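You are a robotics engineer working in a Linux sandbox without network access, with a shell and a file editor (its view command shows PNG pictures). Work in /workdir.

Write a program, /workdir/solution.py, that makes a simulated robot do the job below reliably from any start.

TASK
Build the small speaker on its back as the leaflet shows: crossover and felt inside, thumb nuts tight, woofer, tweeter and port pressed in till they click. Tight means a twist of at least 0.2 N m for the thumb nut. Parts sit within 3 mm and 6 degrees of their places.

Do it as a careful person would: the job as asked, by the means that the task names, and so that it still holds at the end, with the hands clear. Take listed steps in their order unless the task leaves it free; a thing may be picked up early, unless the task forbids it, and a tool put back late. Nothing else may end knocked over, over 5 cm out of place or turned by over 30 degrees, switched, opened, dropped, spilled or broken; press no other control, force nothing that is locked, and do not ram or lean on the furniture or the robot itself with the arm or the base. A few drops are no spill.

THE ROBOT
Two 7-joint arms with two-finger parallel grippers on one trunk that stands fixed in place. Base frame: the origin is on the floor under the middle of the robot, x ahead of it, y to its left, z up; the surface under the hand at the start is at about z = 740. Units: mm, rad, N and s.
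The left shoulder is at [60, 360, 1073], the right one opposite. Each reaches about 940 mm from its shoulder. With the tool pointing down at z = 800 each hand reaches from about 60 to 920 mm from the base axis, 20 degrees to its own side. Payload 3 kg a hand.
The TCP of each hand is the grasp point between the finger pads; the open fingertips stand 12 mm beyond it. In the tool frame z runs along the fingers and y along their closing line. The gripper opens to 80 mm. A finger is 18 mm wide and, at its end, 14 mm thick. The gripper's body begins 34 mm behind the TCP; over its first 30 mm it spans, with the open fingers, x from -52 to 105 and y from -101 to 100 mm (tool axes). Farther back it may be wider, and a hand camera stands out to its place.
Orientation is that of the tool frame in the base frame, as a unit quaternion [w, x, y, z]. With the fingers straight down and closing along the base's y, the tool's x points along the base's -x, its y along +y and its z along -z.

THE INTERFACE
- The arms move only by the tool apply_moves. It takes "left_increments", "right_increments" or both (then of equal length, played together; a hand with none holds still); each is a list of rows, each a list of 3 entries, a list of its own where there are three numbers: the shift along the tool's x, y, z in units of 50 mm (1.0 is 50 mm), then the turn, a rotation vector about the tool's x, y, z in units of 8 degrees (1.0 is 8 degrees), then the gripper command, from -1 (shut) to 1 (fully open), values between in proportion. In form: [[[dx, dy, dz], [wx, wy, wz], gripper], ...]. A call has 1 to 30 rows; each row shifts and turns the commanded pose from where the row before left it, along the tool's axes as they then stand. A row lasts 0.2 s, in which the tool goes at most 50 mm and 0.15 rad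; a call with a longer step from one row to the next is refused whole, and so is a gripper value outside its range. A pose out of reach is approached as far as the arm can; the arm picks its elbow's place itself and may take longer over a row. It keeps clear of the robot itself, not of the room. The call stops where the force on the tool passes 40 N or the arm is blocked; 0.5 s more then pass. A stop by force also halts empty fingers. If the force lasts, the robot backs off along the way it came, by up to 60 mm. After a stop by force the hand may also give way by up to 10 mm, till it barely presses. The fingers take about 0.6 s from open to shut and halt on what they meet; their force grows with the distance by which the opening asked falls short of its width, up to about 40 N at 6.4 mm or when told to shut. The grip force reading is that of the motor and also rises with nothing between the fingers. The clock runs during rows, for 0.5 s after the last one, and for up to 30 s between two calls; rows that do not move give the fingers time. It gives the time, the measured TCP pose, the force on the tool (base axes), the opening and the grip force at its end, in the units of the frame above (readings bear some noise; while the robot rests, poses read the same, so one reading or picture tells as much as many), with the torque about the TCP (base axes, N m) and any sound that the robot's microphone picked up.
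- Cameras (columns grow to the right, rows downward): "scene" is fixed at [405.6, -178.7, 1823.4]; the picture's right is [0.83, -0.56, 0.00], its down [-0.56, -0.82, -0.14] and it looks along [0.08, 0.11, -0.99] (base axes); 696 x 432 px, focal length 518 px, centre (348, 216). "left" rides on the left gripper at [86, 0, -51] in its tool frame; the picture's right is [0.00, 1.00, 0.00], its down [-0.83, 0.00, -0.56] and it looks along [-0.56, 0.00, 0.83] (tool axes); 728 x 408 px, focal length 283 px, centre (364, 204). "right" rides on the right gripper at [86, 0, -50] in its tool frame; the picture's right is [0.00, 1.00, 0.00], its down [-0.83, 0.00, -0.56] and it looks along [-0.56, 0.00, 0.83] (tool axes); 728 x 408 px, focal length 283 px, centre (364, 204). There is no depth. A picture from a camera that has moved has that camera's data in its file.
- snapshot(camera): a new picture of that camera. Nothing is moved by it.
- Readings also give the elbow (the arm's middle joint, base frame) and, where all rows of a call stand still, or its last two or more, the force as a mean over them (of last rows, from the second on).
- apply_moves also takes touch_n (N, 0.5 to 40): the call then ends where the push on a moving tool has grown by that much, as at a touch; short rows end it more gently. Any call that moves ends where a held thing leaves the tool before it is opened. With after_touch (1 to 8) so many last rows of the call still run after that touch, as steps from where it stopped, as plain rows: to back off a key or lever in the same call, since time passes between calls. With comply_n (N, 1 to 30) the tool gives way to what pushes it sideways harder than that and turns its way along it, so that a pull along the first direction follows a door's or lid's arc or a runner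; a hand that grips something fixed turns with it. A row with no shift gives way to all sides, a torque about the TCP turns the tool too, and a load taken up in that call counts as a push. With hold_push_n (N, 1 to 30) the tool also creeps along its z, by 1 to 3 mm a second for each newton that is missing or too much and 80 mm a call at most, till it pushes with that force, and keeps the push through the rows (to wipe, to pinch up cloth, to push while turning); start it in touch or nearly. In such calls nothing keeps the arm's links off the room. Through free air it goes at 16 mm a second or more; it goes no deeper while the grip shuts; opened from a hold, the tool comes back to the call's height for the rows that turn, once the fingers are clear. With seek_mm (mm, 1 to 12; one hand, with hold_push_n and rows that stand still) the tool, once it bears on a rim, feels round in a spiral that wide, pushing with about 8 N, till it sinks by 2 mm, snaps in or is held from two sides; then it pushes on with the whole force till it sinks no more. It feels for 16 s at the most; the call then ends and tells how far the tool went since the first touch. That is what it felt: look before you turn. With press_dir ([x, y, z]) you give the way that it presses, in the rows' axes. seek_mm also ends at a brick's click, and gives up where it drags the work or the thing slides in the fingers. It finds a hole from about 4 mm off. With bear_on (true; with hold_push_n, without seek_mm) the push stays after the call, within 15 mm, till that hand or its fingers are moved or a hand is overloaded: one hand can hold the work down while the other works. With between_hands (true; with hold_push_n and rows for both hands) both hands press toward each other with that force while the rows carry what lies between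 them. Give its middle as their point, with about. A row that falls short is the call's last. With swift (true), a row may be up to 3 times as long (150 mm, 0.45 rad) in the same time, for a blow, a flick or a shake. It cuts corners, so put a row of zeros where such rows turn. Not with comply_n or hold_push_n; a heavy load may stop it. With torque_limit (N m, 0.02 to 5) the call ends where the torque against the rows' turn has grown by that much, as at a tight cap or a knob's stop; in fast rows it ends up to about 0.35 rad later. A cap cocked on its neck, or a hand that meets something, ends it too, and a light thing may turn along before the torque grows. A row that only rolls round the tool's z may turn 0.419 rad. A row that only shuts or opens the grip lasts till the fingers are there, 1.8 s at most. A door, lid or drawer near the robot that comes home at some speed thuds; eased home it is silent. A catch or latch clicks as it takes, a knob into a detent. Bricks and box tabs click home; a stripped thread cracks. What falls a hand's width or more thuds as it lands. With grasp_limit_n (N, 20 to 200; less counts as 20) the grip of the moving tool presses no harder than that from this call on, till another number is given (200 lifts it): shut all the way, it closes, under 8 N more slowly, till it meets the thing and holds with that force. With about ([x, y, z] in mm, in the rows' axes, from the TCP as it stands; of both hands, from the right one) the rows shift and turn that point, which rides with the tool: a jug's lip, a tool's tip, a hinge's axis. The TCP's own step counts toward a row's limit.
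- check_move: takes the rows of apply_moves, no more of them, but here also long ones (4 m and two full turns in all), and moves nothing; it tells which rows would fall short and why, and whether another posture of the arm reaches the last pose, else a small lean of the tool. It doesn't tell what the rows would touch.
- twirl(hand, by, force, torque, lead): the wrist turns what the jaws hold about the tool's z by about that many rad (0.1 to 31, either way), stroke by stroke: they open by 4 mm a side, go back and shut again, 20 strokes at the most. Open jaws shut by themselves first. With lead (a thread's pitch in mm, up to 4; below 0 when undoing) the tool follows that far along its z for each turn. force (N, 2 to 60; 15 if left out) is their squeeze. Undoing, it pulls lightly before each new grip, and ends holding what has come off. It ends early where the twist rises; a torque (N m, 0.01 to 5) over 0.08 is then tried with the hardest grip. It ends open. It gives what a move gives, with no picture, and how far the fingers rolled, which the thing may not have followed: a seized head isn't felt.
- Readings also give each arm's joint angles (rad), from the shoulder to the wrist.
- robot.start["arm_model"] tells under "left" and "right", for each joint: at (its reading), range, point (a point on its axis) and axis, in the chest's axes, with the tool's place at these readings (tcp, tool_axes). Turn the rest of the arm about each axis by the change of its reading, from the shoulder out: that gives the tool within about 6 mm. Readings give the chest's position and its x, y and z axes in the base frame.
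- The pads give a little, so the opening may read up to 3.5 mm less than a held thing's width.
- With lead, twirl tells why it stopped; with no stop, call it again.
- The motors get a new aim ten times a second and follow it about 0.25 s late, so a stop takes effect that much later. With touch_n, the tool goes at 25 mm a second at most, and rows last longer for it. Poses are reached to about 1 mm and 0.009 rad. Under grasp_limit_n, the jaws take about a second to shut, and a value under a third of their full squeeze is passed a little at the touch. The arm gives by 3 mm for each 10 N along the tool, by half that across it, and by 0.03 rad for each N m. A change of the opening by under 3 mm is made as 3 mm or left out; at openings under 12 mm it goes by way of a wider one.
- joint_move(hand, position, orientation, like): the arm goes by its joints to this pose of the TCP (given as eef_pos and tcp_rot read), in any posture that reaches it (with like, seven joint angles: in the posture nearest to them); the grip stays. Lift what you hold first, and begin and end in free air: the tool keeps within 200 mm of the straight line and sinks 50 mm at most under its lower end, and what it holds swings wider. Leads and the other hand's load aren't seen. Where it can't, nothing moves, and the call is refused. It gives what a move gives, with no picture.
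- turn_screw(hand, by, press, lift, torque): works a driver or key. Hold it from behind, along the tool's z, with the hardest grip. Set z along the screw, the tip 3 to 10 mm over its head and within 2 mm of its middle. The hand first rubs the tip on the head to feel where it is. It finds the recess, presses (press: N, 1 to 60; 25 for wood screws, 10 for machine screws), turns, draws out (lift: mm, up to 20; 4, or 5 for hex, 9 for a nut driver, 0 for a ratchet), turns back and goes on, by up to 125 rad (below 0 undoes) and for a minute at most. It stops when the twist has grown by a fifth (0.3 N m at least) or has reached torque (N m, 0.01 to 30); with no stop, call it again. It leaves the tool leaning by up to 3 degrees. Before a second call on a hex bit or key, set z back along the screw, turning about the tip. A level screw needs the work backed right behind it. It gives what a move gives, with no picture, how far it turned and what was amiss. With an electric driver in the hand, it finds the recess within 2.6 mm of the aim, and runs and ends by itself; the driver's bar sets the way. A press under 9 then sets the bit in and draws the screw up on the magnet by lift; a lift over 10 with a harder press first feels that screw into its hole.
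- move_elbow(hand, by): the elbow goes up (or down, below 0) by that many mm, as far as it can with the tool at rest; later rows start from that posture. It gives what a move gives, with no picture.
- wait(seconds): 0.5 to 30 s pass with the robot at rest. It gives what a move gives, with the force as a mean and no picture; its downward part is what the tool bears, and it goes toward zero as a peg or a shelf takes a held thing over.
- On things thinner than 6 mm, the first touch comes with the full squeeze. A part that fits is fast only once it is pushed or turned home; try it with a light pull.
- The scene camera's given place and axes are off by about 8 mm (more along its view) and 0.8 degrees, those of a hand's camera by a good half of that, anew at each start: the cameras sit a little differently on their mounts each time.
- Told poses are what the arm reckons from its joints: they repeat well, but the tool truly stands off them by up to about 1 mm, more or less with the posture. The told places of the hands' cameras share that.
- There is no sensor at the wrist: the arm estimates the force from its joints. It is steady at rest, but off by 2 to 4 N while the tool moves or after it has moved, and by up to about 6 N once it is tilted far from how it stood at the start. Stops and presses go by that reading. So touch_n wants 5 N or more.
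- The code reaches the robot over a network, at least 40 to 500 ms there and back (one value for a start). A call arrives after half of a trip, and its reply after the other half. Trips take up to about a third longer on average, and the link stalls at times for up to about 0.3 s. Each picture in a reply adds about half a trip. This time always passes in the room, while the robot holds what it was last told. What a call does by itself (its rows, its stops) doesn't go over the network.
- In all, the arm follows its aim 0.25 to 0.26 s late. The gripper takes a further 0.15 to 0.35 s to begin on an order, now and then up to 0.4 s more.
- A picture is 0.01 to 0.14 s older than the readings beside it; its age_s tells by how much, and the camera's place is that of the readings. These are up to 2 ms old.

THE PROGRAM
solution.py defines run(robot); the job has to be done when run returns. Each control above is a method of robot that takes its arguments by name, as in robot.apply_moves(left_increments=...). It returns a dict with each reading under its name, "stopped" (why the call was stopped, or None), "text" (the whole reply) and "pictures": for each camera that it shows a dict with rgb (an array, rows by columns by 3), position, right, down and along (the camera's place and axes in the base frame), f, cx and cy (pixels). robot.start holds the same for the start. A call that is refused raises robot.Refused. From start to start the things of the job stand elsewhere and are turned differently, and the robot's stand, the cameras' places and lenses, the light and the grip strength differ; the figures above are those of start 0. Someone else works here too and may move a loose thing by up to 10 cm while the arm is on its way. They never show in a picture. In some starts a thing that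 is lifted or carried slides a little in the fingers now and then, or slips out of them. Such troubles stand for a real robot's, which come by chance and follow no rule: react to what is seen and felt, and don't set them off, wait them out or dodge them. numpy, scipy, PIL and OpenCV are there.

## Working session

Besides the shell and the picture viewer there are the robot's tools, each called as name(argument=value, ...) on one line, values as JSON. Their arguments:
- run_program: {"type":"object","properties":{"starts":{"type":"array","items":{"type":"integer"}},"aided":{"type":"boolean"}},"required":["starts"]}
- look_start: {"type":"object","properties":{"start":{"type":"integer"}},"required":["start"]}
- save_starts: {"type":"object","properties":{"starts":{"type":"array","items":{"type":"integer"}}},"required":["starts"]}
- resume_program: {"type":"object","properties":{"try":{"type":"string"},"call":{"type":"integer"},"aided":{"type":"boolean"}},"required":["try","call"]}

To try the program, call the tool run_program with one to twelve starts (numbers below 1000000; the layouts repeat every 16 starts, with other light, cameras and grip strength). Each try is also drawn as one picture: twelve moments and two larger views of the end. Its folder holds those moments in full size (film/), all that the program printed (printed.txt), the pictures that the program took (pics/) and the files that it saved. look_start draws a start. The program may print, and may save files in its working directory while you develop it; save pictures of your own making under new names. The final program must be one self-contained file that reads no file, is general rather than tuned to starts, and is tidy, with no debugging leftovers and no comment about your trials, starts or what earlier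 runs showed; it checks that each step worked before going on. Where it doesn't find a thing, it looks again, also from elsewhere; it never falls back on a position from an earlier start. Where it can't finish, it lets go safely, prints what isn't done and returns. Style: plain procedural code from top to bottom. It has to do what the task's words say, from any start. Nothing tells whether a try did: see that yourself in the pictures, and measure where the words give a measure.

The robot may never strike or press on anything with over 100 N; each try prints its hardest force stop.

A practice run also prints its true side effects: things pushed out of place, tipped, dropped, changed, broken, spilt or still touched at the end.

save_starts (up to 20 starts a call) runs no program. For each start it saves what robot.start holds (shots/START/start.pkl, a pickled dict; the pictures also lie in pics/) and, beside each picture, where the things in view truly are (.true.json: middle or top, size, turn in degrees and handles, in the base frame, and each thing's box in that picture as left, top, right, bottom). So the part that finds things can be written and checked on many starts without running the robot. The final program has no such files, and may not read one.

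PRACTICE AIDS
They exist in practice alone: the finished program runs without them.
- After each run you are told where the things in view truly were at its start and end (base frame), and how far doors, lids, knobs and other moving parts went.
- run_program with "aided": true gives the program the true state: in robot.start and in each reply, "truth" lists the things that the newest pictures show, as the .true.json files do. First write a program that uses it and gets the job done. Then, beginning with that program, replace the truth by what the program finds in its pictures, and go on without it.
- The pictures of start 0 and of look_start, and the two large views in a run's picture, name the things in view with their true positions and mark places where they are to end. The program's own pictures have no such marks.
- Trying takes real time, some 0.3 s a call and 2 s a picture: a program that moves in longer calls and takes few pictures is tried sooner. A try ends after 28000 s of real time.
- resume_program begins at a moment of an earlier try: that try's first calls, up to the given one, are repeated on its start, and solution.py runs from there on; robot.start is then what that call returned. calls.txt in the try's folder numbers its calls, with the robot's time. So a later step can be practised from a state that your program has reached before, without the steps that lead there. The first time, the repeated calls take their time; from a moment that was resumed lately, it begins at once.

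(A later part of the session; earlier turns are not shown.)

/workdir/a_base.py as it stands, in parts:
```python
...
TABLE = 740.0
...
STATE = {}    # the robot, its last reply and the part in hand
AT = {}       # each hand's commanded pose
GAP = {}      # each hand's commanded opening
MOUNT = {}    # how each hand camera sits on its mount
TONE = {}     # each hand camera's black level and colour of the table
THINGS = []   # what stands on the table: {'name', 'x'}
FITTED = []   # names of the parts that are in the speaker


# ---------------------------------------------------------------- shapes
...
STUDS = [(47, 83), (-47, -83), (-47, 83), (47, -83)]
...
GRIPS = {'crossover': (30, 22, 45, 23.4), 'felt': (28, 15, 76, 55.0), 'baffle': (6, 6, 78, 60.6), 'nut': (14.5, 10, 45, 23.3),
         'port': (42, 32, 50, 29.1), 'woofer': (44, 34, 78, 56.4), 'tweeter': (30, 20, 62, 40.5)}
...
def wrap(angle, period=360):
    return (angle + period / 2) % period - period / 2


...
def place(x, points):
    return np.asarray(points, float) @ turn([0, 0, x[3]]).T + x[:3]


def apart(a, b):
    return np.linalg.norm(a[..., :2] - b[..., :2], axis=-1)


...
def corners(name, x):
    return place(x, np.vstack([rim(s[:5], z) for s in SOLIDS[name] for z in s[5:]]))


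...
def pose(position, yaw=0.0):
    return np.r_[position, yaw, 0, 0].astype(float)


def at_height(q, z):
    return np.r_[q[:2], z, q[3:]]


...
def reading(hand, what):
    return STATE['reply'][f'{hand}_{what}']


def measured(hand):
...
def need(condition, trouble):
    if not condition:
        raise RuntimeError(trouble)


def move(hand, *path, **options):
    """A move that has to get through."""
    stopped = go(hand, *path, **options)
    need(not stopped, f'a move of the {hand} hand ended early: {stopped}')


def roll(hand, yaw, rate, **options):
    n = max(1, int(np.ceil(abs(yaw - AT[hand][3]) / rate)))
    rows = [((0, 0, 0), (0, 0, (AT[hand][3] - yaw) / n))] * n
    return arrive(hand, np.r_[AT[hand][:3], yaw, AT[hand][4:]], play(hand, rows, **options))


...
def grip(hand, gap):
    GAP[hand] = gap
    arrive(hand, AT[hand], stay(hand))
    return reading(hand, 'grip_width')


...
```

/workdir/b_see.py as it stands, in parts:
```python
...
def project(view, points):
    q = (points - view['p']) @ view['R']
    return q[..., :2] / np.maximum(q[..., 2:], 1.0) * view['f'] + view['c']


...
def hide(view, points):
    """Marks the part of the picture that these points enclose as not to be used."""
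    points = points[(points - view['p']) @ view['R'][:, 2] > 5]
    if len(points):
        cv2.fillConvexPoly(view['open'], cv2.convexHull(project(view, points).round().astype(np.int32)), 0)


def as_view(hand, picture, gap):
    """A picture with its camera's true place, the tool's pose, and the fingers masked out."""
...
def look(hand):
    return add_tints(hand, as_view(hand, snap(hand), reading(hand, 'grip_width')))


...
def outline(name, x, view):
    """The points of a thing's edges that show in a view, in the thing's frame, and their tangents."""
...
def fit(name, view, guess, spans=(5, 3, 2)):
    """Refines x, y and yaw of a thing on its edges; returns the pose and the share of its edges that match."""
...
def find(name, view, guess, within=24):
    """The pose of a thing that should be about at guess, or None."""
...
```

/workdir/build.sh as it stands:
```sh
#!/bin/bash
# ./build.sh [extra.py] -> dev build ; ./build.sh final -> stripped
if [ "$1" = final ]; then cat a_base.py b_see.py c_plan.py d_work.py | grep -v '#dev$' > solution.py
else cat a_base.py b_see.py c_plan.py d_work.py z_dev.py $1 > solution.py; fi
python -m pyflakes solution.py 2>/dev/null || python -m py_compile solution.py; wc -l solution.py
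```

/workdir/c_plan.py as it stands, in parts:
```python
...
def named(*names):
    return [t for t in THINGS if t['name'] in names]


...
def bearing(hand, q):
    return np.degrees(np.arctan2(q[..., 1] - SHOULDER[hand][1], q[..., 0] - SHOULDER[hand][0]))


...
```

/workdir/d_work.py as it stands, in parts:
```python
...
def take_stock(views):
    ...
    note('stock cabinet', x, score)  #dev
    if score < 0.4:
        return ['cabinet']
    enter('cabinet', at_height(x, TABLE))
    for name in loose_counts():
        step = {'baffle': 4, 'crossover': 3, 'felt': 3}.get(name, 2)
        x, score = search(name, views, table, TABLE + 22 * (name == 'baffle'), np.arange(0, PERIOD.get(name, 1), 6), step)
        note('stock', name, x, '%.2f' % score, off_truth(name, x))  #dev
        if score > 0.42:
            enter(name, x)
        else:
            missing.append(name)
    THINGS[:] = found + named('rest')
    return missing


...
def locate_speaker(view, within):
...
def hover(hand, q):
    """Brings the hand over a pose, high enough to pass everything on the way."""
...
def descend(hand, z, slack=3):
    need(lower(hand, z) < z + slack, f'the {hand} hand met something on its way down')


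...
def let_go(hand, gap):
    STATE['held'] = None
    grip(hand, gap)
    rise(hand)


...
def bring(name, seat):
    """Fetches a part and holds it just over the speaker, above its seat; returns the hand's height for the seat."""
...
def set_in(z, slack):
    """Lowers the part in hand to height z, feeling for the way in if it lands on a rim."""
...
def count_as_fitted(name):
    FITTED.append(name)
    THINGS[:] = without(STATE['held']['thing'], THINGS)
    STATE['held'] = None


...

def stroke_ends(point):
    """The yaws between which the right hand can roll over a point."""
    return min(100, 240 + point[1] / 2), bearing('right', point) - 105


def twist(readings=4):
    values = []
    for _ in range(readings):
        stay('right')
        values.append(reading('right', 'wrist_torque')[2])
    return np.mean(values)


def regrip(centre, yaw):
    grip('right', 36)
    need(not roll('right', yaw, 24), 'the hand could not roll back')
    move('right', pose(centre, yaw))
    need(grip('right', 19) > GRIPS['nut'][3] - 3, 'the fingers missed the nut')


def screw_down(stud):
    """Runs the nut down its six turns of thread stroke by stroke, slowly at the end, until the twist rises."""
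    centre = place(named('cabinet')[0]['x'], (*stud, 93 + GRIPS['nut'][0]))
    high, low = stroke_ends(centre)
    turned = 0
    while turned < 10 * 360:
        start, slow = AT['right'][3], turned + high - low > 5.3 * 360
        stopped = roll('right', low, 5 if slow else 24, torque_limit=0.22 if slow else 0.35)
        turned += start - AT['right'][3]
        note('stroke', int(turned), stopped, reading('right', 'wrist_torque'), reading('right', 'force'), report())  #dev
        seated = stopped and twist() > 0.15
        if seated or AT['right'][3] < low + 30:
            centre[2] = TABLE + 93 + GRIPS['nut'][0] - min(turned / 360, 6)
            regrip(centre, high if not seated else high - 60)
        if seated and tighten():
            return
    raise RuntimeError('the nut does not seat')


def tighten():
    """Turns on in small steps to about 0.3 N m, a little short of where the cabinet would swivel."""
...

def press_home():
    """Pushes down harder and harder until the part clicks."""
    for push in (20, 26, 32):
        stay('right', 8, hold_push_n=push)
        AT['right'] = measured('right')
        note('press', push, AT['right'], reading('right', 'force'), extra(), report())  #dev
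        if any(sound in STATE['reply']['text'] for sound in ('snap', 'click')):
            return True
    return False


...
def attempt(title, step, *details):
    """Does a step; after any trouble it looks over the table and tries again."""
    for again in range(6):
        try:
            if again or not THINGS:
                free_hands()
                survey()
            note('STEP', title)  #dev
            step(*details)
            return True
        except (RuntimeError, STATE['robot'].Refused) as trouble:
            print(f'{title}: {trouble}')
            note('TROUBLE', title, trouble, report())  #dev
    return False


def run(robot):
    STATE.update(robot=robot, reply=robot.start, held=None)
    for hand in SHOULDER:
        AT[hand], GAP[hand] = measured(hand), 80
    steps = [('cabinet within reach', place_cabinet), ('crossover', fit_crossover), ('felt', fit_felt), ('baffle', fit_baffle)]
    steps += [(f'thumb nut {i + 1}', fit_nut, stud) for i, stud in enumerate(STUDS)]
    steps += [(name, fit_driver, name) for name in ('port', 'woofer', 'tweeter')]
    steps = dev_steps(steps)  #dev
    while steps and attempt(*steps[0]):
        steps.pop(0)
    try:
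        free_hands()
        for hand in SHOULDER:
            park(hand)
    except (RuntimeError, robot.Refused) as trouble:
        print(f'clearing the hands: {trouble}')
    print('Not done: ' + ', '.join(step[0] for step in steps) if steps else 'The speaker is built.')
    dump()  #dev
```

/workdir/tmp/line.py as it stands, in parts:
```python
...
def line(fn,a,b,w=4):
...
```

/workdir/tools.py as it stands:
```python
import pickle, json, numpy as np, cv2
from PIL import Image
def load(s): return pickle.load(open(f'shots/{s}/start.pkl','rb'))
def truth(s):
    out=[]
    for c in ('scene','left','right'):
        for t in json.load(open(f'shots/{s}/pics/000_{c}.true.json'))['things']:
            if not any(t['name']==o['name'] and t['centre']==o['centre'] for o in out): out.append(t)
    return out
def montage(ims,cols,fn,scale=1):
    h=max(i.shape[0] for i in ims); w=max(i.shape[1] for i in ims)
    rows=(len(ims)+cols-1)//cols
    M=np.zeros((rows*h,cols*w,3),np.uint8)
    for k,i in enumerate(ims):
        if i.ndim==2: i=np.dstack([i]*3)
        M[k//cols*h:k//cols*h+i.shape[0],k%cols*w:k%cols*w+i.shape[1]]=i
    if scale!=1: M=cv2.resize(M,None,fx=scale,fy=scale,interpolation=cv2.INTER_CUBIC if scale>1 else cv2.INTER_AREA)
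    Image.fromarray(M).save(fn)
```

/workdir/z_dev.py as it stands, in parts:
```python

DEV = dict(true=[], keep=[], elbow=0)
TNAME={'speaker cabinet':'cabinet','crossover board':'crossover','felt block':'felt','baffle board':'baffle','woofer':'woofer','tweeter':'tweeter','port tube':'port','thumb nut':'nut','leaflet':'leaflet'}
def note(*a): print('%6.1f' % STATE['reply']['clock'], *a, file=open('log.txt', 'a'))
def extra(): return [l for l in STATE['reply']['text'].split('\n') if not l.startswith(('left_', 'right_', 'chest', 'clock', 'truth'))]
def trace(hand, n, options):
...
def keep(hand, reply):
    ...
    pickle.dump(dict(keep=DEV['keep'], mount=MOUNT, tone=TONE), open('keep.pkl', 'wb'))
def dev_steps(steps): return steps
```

```bash
cd /workdir && cat >> lib.py <<'EOF'
import json
def load_pic(path):
    p=json.load(open(path.replace('.png','.json'))); p['rgb']=np.array(Image.open(path).convert('RGB')); return p
def use_run(run):
    D=pickle.load(open(run+'/keep.pkl','rb')); MOUNT.update(D['mount']); TONE.update(D['tone']); return D['keep']
def pics_of(run): return sorted([f for f in glob.glob(run+'/pics/*.png') if not os.path.basename(f).startswith('000')],key=lambda f:int(os.path.basename(f).split('_')[0]))
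def overlay(view,items,scale=1):
    im=cv2.resize(np.clip(view['image'],0,255).astype(np.uint8),None,fx=scale,fy=scale,interpolation=cv2.INTER_CUBIC)
    for name,x in items:
        for u in project(view,place(x,outline(name,x,view)[0])): cv2.circle(im,tuple(((u+.5)*scale).astype(int)),1,(255,0,255),-1)
    return im
EOF
cat > tmp/q2.py <<'EOF'
exec(open('lib.py').read())
use_run('runs/022_start46')
import re
L=[l for l in open('runs/023_start46/log.txt')]
x=np.array([661,-207,818,-92.]); ims=[]
for f in pics_of('runs/023_start46'):
    v=as_view('right',load_pic(f),23)
    hide(v,corners('nut',np.r_[v['tcp'][:2],827,0]))
    x,m=fit('baffle',v,x,(12,8,5,3,2))
    print(f[-13:],'%.0f'%np.degrees(np.arctan2(-v['tool'][1,0],-v['tool'][0,0])),x,'%.2f'%m, place(x,(47,83,0))[:2]-v['tcp'][:2]); ims.append(overlay(v,[('baffle',x)]))
Image.fromarray(np.vstack([np.hstack([ims[0],ims[1]]),np.hstack([ims[9],ims[-2]])])).save('tmp/a.png')
EOF
python tmp/q2.py
```

```text
188_right.png 100 [ 659.81 -207.19  818.    -91.87] 0.59 [-0.84  0.47]
191_right.png -80 [ 661.61 -208.56  818.    -92.28] 0.65 [-0.36 -1.85]
196_right.png 100 [ 660.88 -208.51  818.    -92.73] 0.67 [-0.95 -2.17]
201_right.png 95 [ 660.45 -208.41  818.    -92.96] 0.54 [-1.46 -2.08]
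210_right.png 85 [ 660.39 -208.28  818.    -92.79] 0.60 [-1.41 -1.61]
219_right.png 75 [ 660.29 -208.45  818.    -93.07] 0.59 [-1.81 -1.6 ]
229_right.png 65 [ 660.19 -208.49  818.    -92.85] 0.66 [-1.73 -1.27]
238_right.png 55 [ 660.13 -208.06  818.    -92.72] 0.64 [-1.84 -1.37]
248_right.png 45 [ 659.94 -207.79  818.    -92.57] 0.60 [-1.63 -0.83]
257_right.png 35 [ 660.26 -207.88  818.    -92.59] 0.60 [-1.67 -0.89]
266_right.png 25 [ 660.2  -208.06  818.    -92.37] 0.63 [-1.61 -0.6 ]
271_right.png 20 [ 660.16 -207.85  818.    -92.52] 0.60 [-1.69 -0.52]
277_right.png 15 [ 660.09 -207.76  818.    -92.49] 0.60 [-1.69 -0.45]
282_right.png 10 [ 659.96 -207.93  818.    -92.58] 0.64 [-1.78 -0.43]
287_right.png 5 [ 660.18 -208.01  818.    -92.5 ] 0.64 [-1.72 -0.34]
292_right.png 0 [ 660.12 -207.93  818.    -92.45] 0.67 [-1.81 -0.33]
297_right.png -5 [ 659.81 -207.94  818.    -92.4 ] 0.67 [-1.73 -0.18]
302_right.png -10 [ 660.26 -207.98  818.    -92.17] 0.68 [-1.55 -0.04]
308_right.png -15 [ 659.82 -207.29  818.    -92.17] 0.72 [-1.74 -0.06]
313_right.png -20 [ 659.89 -207.2   818.    -92.29] 0.74 [-1.56  0.13]
318_right.png -25 [ 659.9  -207.21  818.    -92.5 ] 0.73 [-1.55  0.19]
323_right.png -30 [ 660.93 -205.66  818.    -93.44] 0.82 [-1.83  0.29]
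328_right.png -35 [ 662.98 -201.6   818.    -95.83] 0.81 [-2.    0.31]
334_right.png -39 [ 665.68 -198.58  818.    -98.03] 0.73 [-1.51  0.64]
339_right.png -45 [ 670.85 -191.85  818.   -103.19] 0.83 [-1.87  0.89]
344_right.png -49 [ 676.23 -186.05  818.   -107.66] 0.74 [-1.57  1.02]
349_right.png -54 [ 682.57 -180.68  818.   -112.55] 0.73 [-1.73  1.17]
351_right.png -55 [ 682.41 -180.83  818.   -112.74] 0.74 [-2.14  0.86]
```

View /workdir/tmp/a.png

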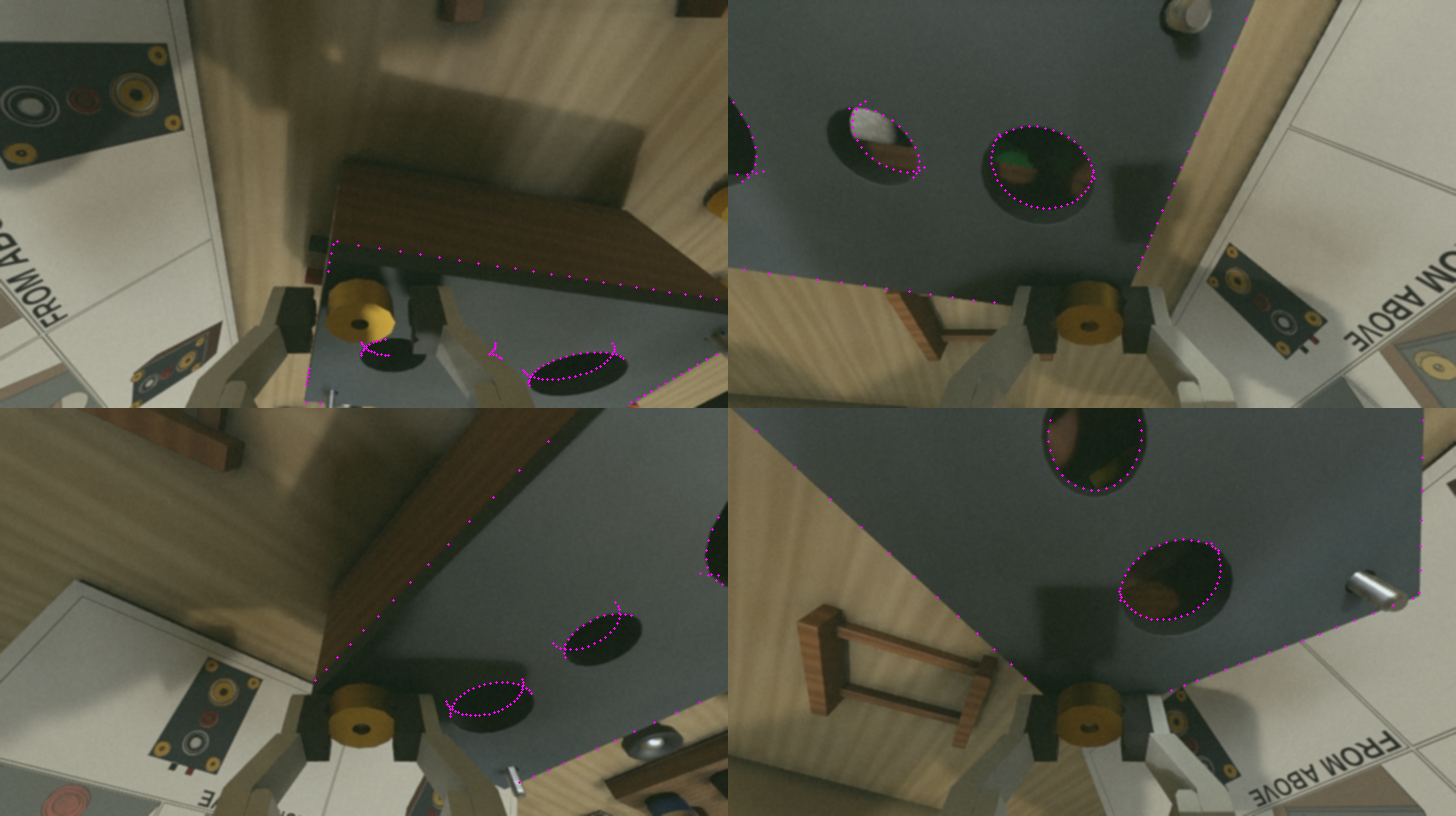

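```bash
cd /workdir
python - <<'EOF'
s=open('d_work.py').read()
a=s.index('def stroke_ends(point):'); b=s.index('def press_home():')
s=s[:a]+'''def stroke_ends(point):
    """The yaws between which the right hand can roll over a point, whole eighths of a turn apart like the nut's flats."""
    high = min(100, 240 + point[1] / 2)
    return high, high - 45 * min(4, (high - bearing('right', point) + 105) // 45)


def set_nut(stud):
    set_in(bring('nut', (*stud, 93)), slack=3)
    count_as_fitted('nut')
    let_go('right', 36)


def tighten(stud, low):
    """Turns on in small steps, at most to the yaw low. The nut is tight when the twist is high,
    or when the whole speaker begins to turn along, which takes twice the twist that is asked for."""
    cabinet = named('cabinet')[0]
    yaws, twists = [], [0, 0]
    grip('right', 0)
    while AT['right'][3] > low + 4:
        need(not roll('right', AT['right'][3] - 5, 5), 'the hand could not roll')
        TURNED[stud] += 5
        twists.append(reading('right', 'wrist_torque')[2])
        view = look('right')
        hide(view, corners('nut', np.r_[view['tcp'][:2], TABLE + 87, 0]))
        x, match = fit('baffle', view, cabinet['x'] + [0, 0, 78, 0], (12, 8, 5, 3, 2))
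        if match > 0.3:
            cabinet['x'] = at_height(x, TABLE)
            yaws.append(x[3])
        swivel = max(yaws[-4:]) - yaws[-1] if yaws else 0
        note('  tighten', TURNED[stud], 'T %.2f swivel %.1f match %.2f' % (twists[-1], swivel, match), 'w', reading('right', 'grip_width'), place(x, (*stud, 0))[:2] - view['tcp'][:2], nut_truth())  #dev
        if swivel > 6 or swivel > 1.8 and max(twists[-4:]) > 0.22 or np.mean(twists[-3:]) > 0.45:
            return True
    return False


def screw_nut(stud):
    """Runs a nut down its six turns of thread stroke by stroke, and tightens it."""
    cabinet = named('cabinet')[0]
    high, low = stroke_ends(place(cabinet['x'], (*stud, 0)))
    GAP['right'] = 36
    hover('right', pose(place(cabinet['x'], (*stud, 150)), high))
    view = look('right')
    foot = 93 - min(TURNED.setdefault(stud, 0) / 360, 6)
    nut = find('nut', view, np.r_[place(locate_speaker(view, 24), (*stud, foot)), 0], 6)
    need(nut is not None, 'the nut is not on its stud')
    centre = pose(at_height(nut[:3], TABLE + 88 + GRIPS['nut'][0]), high)
    move('right', at_height(centre, AT['right'][2]))
    descend('right', centre[2])
    note('screw', centre, high, low, nut_truth())  #dev
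    while True:
        need(grip('right', 19) > GRIPS['nut'][3] - 3, 'the fingers missed the nut')
        stroke = min(high - low, 5.875 * 360 - TURNED[stud])
        stopped = stroke <= 0 or roll('right', high - stroke, 24, torque_limit=0.35)
        TURNED[stud] += high - AT['right'][3]
        note('stroke', int(TURNED[stud]), stopped, reading('right', 'wrist_torque'), reading('right', 'force'), reading('right', 'grip_width'), nut_truth())  #dev
        if stopped and tighten(stud, low):
            break
        grip('right', 36)
        need(not roll('right', high, 24), 'the hand could not roll back')
        need(TURNED[stud] < 9 * 360, 'the nut does not seat')
        if stopped:
            move('right', centre)
    let_go('right', 36)


'''+s[b:]
s=s.replace('''        if any(sound in STATE['reply']['text'] for sound in ('snap', 'click')):''','''        if any(line.startswith('heard') and ('snap' in line or 'click' in line) for line in STATE['reply']['text'].split('\\n')):''')
s=s.replace('''    steps += [(f'thumb nut {i + 1}', fit_nut, stud) for i, stud in enumerate(STUDS)]
''','''    for i, stud in enumerate(STUDS):
        steps += [(f'thumb nut {i + 1} on its stud', set_nut, stud), (f'thumb nut {i + 1} tight', screw_nut, stud)]
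''')
s=s.replace("        if score > 0.42:","        if score > 0.42:")
open('d_work.py','w').write(s)
s=open('a_base.py').read()
s=s.replace("FITTED = []   # names of the parts that are in the speaker\n","FITTED = []   # names of the parts that are in the speaker\nTURNED = {}   # how far the nut on each stud has been turned\n")
open('a_base.py','w').write(s)
s=open('z_dev.py').read()
s+='''
def nut_truth():
    T = STATE['reply'].get('truth') or []; p = measured('right')
    n = [t for t in T if t['name'] == 'thumb nut' and apart(np.array(t['centre']), p) < 20]; b = [t for t in T if t['name'] == 'baffle board']
    if not n or not b: return ''
    return 'nut %s foot %s | baffle %s yaw %s | rel %s' % (np.array(n[0]['centre'][:2]) - p[:2], n[0]['foot_top_z'][0], b[0]['centre'][:2], b[0]['yaw'], wrap(n[0]['yaw'] - b[0]['yaw']))
'''
s=s.replace("'chest', 'clock', 'truth'))]","'chest', 'clock', 'truth', 'right joints', 'left joints'))]")
s=s.replace("def dev_steps(steps): return steps","def dev_steps(steps): return steps")
open('z_dev.py','w').write(s)
s=open('d_work.py').read()
s=s.replace("    for again in range(6):\n","    for again in range(6):\n        if again > DEV['tries'] - 1: break  #dev\n")
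open('d_work.py','w').write(s)
s=open('z_dev.py').read()
s=s.replace("elbow=0)","elbow=0, tries=3)")
open('z_dev.py','w').write(s)
EOF
./build.sh
```

```text
1144 solution.py
```

run_program(starts=[46,44,39,35], aided=true)

```text
start 46: the program ran to its end; ended at 1122 s after 681 calls; force stops 0; side effects: none; picture: runs/024_start46/film.png
truly, at the start (base frame, mm): speaker cabinet middle [668.0, -210.0, 789.0], turned -90.0 degrees; crossover board middle [655.0, -67.0, 754.0], turned -95.0 degrees; felt block middle [757.0, -62.0, 753.0], turned -71.0 degrees; baffle board middle [690.0, -405.0, 766.0], turned -80.0 degrees; woofer middle [628.0, 40.0, 759.0], turned 59.0 degrees; tweeter middle [718.0, 29.0, 752.0], turned 140.0 degrees; port tube middle [428.0, -44.0, 758.0], turned 75.0 degrees; thumb nut middle [503.0, -285.0, 747.0], turned 118.0 degrees; thumb nut middle [481.0, -64.0, 747.0], turned 119.0 degrees; thumb nut middle [448.0, -419.0, 747.0], turned 108.0 degrees; thumb nut middle [438.0, -202.0, 747.0], turned 89.0 degrees; short glass valve middle [641.0, 205.0, 788.0], turned -90.0 degrees; metal valve middle [703.0, 145.0, 779.0], turned -90.0 degrees; transformer module middle [703.0, 205.0, 775.0], turned -90.0 degrees; tall glass valve middle [765.0, 205.0, 802.0], turned -90.0 degrees; lamp lens middle [572.0, 134.0, 754.0], turned -90.0 degrees
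truly, at the end (base frame, mm): speaker cabinet middle [660.0, -211.0, 789.0], turned -104.0 degrees; crossover board middle [699.0, -220.0, 770.0], turned -104.0 degrees; felt block middle [612.0, -199.0, 765.0], turned -103.0 degrees; baffle board middle [654.0, -210.0, 822.0], turned -104.0 degrees; woofer middle [626.0, -10.0, 759.0], turned 61.0 degrees; tweeter middle [718.0, 29.0, 752.0], turned 140.0 degrees; port tube middle [666.0, -213.0, 817.0], turned 21.0 degrees; thumb nut middle [562.0, -235.0, 834.0], turned -179.0 degrees; thumb nut middle [746.0, -184.0, 834.0], turned 151.0 degrees; thumb nut middle [723.0, -275.0, 834.0], turned 164.0 degrees; thumb nut middle [585.0, -144.0, 834.0], turned 125.0 degrees; control knob middle [572.0, 275.0, 754.0], turned -90.0 degrees; control knob middle [572.0, 228.0, 754.0], turned -90.0 degrees; baffle rest middle [669.0, -409.0, 751.0], turned -80.0 degrees; short glass valve middle [641.0, 205.0, 788.0], turned -90.0 degrees; preamp chassis middle [650.0, 505.0, 792.0], turned -90.0 degrees
port: the port sits badly in the fingers
woofer: the cabinet is not where it was
woofer: the cabinet is not where it was
woofer: the part did not go into its place
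Not done: woofer, tweeter

start 44: the program ran to its end; ended at 242 s after 104 calls; force stops 0; side effects: none; picture: runs/024_start44/film.png
truly, at the start (base frame, mm): speaker cabinet middle [665.0, -125.0, 789.0], turned -90.0 degrees; crossover board middle [426.0, 12.0, 754.0], turned -139.0 degrees; felt block middle [568.0, 28.0, 753.0], turned -84.0 degrees; baffle board middle [699.0, -303.0, 766.0], turned -103.0 degrees; woofer middle [688.0, 95.0, 759.0], turned -50.0 degrees; tweeter middle [913.0, 114.0, 752.0], turned -144.0 degrees; port tube middle [772.0, 22.0, 758.0], turned 25.0 degrees; thumb nut middle [578.0, -309.0, 747.0], turned 80.0 degrees; thumb nut middle [496.0, -158.0, 747.0], turned 160.0 degrees; thumb nut middle [533.0, -308.0, 747.0], turned -164.0 degrees; thumb nut middle [469.0, -248.0, 747.0], turned 178.0 degrees; metal valve middle [703.0, 195.0, 779.0], turned -90.0 degrees; short glass valve middle [641.0, 255.0, 788.0], turned -90.0 degrees; tall glass valve middle [765.0, 255.0, 802.0], turned -90.0 degrees; transformer module middle [765.0, 195.0, 780.0], turned -90.0 degrees; transformer module middle [703.0, 255.0, 775.0], turned -90.0 degrees
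truly, at the end (base frame, mm): speaker cabinet middle [667.0, -125.0, 789.0], turned -90.0 degrees; crossover board middle [708.0, -125.0, 770.0], turned -90.0 degrees; felt block middle [617.0, -127.0, 765.0], turned -89.0 degrees; baffle board middle [699.0, -304.0, 766.0], turned -103.0 degrees; woofer middle [688.0, 95.0, 759.0], turned -50.0 degrees; tweeter middle [913.0, 114.0, 752.0], turned -144.0 degrees; port tube middle [772.0, 22.0, 758.0], turned 25.0 degrees; thumb nut middle [578.0, -309.0, 747.0], turned 80.0 degrees; thumb nut middle [496.0, -158.0, 747.0], turned 160.0 degrees; thumb nut middle [533.0, -308.0, 747.0], turned -164.0 degrees; thumb nut middle [469.0, -248.0, 747.0], turned 178.0 degrees; baffle rest middle [678.0, -298.0, 751.0], turned -103.0 degrees; control knob middle [572.0, 325.0, 754.0], turned -90.0 degrees; control knob middle [572.0, 278.0, 754.0], turned -90.0 degrees; short glass valve middle [641.0, 255.0, 788.0], turned -90.0 degrees; control knob middle [572.0, 231.0, 754.0], turned -90.0 degrees
baffle: the cabinet is not where it was
baffle: a move of the right hand ended early: stopped in row 11 (right hand): the arm was blocked (forearm on something outside); the commanded pose is now the measured one
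baffle: a move of the right hand ended early: stopped in row 12 (right hand): the arm was blocked (forearm on something outside); the commanded pose is now the measured one
clearing the hands: a move of the right hand ended early: stopped in row 3 (right hand): the arm was blocked (forearm on something outside); the commanded pose is now the measured one
Not done: baffle, thumb nut 1 on its stud, thumb nut 1 tight, thumb nut 2 on its stud, thumb nut 2 tight, thumb nut 3 on its stud, thumb nut 3 tight, thumb nut 4 on its stud, thumb nut 4 tight, port, woofer, tweeter

start 39: the program ran to its end; ended at 167 s after 80 calls; force stops 0; side effects: none; picture: runs/024_start39/film.png
truly, at the start (base frame, mm): speaker cabinet middle [673.0, -61.0, 789.0], turned -82.0 degrees; crossover board middle [437.0, -50.0, 754.0], turned 80.0 degrees; felt block middle [918.0, 185.0, 753.0], turned 72.0 degrees; baffle board middle [596.0, -235.0, 766.0], turned -89.0 degrees; woofer middle [725.0, 80.0, 759.0], turned 51.0 degrees; tweeter middle [519.0, -6.0, 752.0], turned -109.0 degrees; port tube middle [440.0, 116.0, 758.0], turned 91.0 degrees; thumb nut middle [459.0, 68.0, 747.0], turned 108.0 degrees; thumb nut middle [601.0, 105.0, 747.0], turned -140.0 degrees; thumb nut middle [754.0, -308.0, 747.0], turned -116.0 degrees; thumb nut middle [678.0, -415.0, 747.0], turned -22.0 degrees; short glass valve middle [641.0, 305.0, 788.0], turned -90.0 degrees; metal valve middle [703.0, 245.0, 779.0], turned -90.0 degrees; transformer module middle [703.0, 305.0, 775.0], turned -90.0 degrees; control knob middle [572.0, 281.0, 754.0], turned -90.0 degrees; short glass valve middle [703.0, 365.0, 788.0], turned -90.0 degrees
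truly, at the end (base frame, mm): speaker cabinet middle [673.0, -61.0, 789.0], turned -82.0 degrees; crossover board middle [430.0, -54.0, 754.0], turned 46.0 degrees; felt block middle [918.0, 185.0, 753.0], turned 72.0 degrees; baffle board middle [596.0, -235.0, 766.0], turned -89.0 degrees; woofer middle [725.0, 80.0, 759.0], turned 51.0 degrees; tweeter middle [519.0, -6.0, 752.0], turned -109.0 degrees; port tube middle [440.0, 116.0, 758.0], turned 91.0 degrees; thumb nut middle [459.0, 68.0, 747.0], turned 108.0 degrees; thumb nut middle [601.0, 105.0, 747.0], turned -140.0 degrees; thumb nut middle [754.0, -308.0, 747.0], turned -116.0 degrees; thumb nut middle [678.0, -415.0, 747.0], turned -22.0 degrees; control knob middle [572.0, 375.0, 754.0], turned -90.0 degrees; baffle rest middle [574.0, -236.0, 751.0], turned -89.0 degrees; control knob middle [572.0, 328.0, 754.0], turned -90.0 degrees; short glass valve middle [641.0, 305.0, 788.0], turned -90.0 degrees; control knob middle [572.0, 281.0, 754.0], turned -90.0 degrees
crossover: the crossover slid in the fingers
crossover: the crossover slid in the fingers
crossover: a move of the right hand ended early: stopped in row 7 (right hand): the arm was blocked (forearm on something outside); the commanded pose is now the measured one
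Not done: crossover, felt, baffle, thumb nut 1 on its stud, thumb nut 1 tight, thumb nut 2 on its stud, thumb nut 2 tight, thumb nut 3 on its stud, thumb nut 3 tight, thumb nut 4 on its stud, thumb nut 4 tight, port, woofer, tweeter

start 35: the program ran to its end; ended at 173 s after 75 calls; force stops 0; side effects: spk crossover is still touched; picture: runs/024_start35/film.png
truly, at the start (base frame, mm): speaker cabinet middle [782.0, -142.0, 789.0], turned 74.0 degrees; crossover board middle [867.0, 5.0, 754.0], turned -108.0 degrees; felt block middle [568.0, -18.0, 753.0], turned -88.0 degrees; baffle board middle [782.0, -316.0, 766.0], turned -91.0 degrees; woofer middle [680.0, 96.0, 759.0], turned 10.0 degrees; tweeter middle [773.0, 104.0, 752.0], turned -50.0 degrees; port tube middle [556.0, -121.0, 758.0], turned 68.0 degrees; thumb nut middle [519.0, 72.0, 747.0], turned 9.0 degrees; thumb nut middle [736.0, 8.0, 747.0], turned -153.0 degrees; thumb nut middle [643.0, -315.0, 747.0], turned 44.0 degrees; thumb nut middle [578.0, -378.0, 747.0], turned -93.0 degrees; short glass valve middle [741.0, 255.0, 788.0], turned -90.0 degrees; control knob middle [672.0, 231.0, 754.0], turned -90.0 degrees; lamp lens middle [672.0, 184.0, 754.0], turned -90.0 degrees; control knob middle [672.0, 278.0, 754.0], turned -90.0 degrees; control knob middle [672.0, 325.0, 754.0], turned -90.0 degrees
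truly, at the end (base frame, mm): speaker cabinet middle [681.0, -141.0, 789.0], turned 74.0 degrees; crossover board middle [655.0, -194.0, 928.0], turned -98.0 degrees; felt block middle [492.0, -25.0, 753.0], turned -58.0 degrees; baffle board middle [782.0, -316.0, 766.0], turned -91.0 degrees; woofer middle [680.0, 96.0, 759.0], turned 10.0 degrees; tweeter middle [773.0, 104.0, 752.0], turned -50.0 degrees; port tube middle [460.0, -143.0, 758.0], turned 68.0 degrees; thumb nut middle [519.0, 72.0, 747.0], turned 9.0 degrees; thumb nut middle [736.0, 8.0, 747.0], turned -153.0 degrees; thumb nut middle [643.0, -315.0, 747.0], turned 44.0 degrees; thumb nut middle [578.0, -378.0, 747.0], turned -93.0 degrees; baffle rest middle [761.0, -316.0, 751.0], turned -91.0 degrees; leaflet middle [1024.0, -155.0, 873.0], turned -91.0 degrees; lamp lens middle [672.0, 184.0, 754.0], turned -90.0 degrees; metal valve middle [803.0, 195.0, 779.0], turned -90.0 degrees
crossover: the crossover met something on its way down
crossover: the crossover met something on its way down
crossover: the crossover met something on its way down
clearing the hands: the crossover met something on its way down
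Not done: crossover, felt, baffle, thumb nut 1 on its stud, thumb nut 1 tight, thumb nut 2 on its stud, thumb nut 2 tight, thumb nut 3 on its stud, thumb nut 3 tight, thumb nut 4 on its stud, thumb nut 4 tight, port, woofer, tweeter
```

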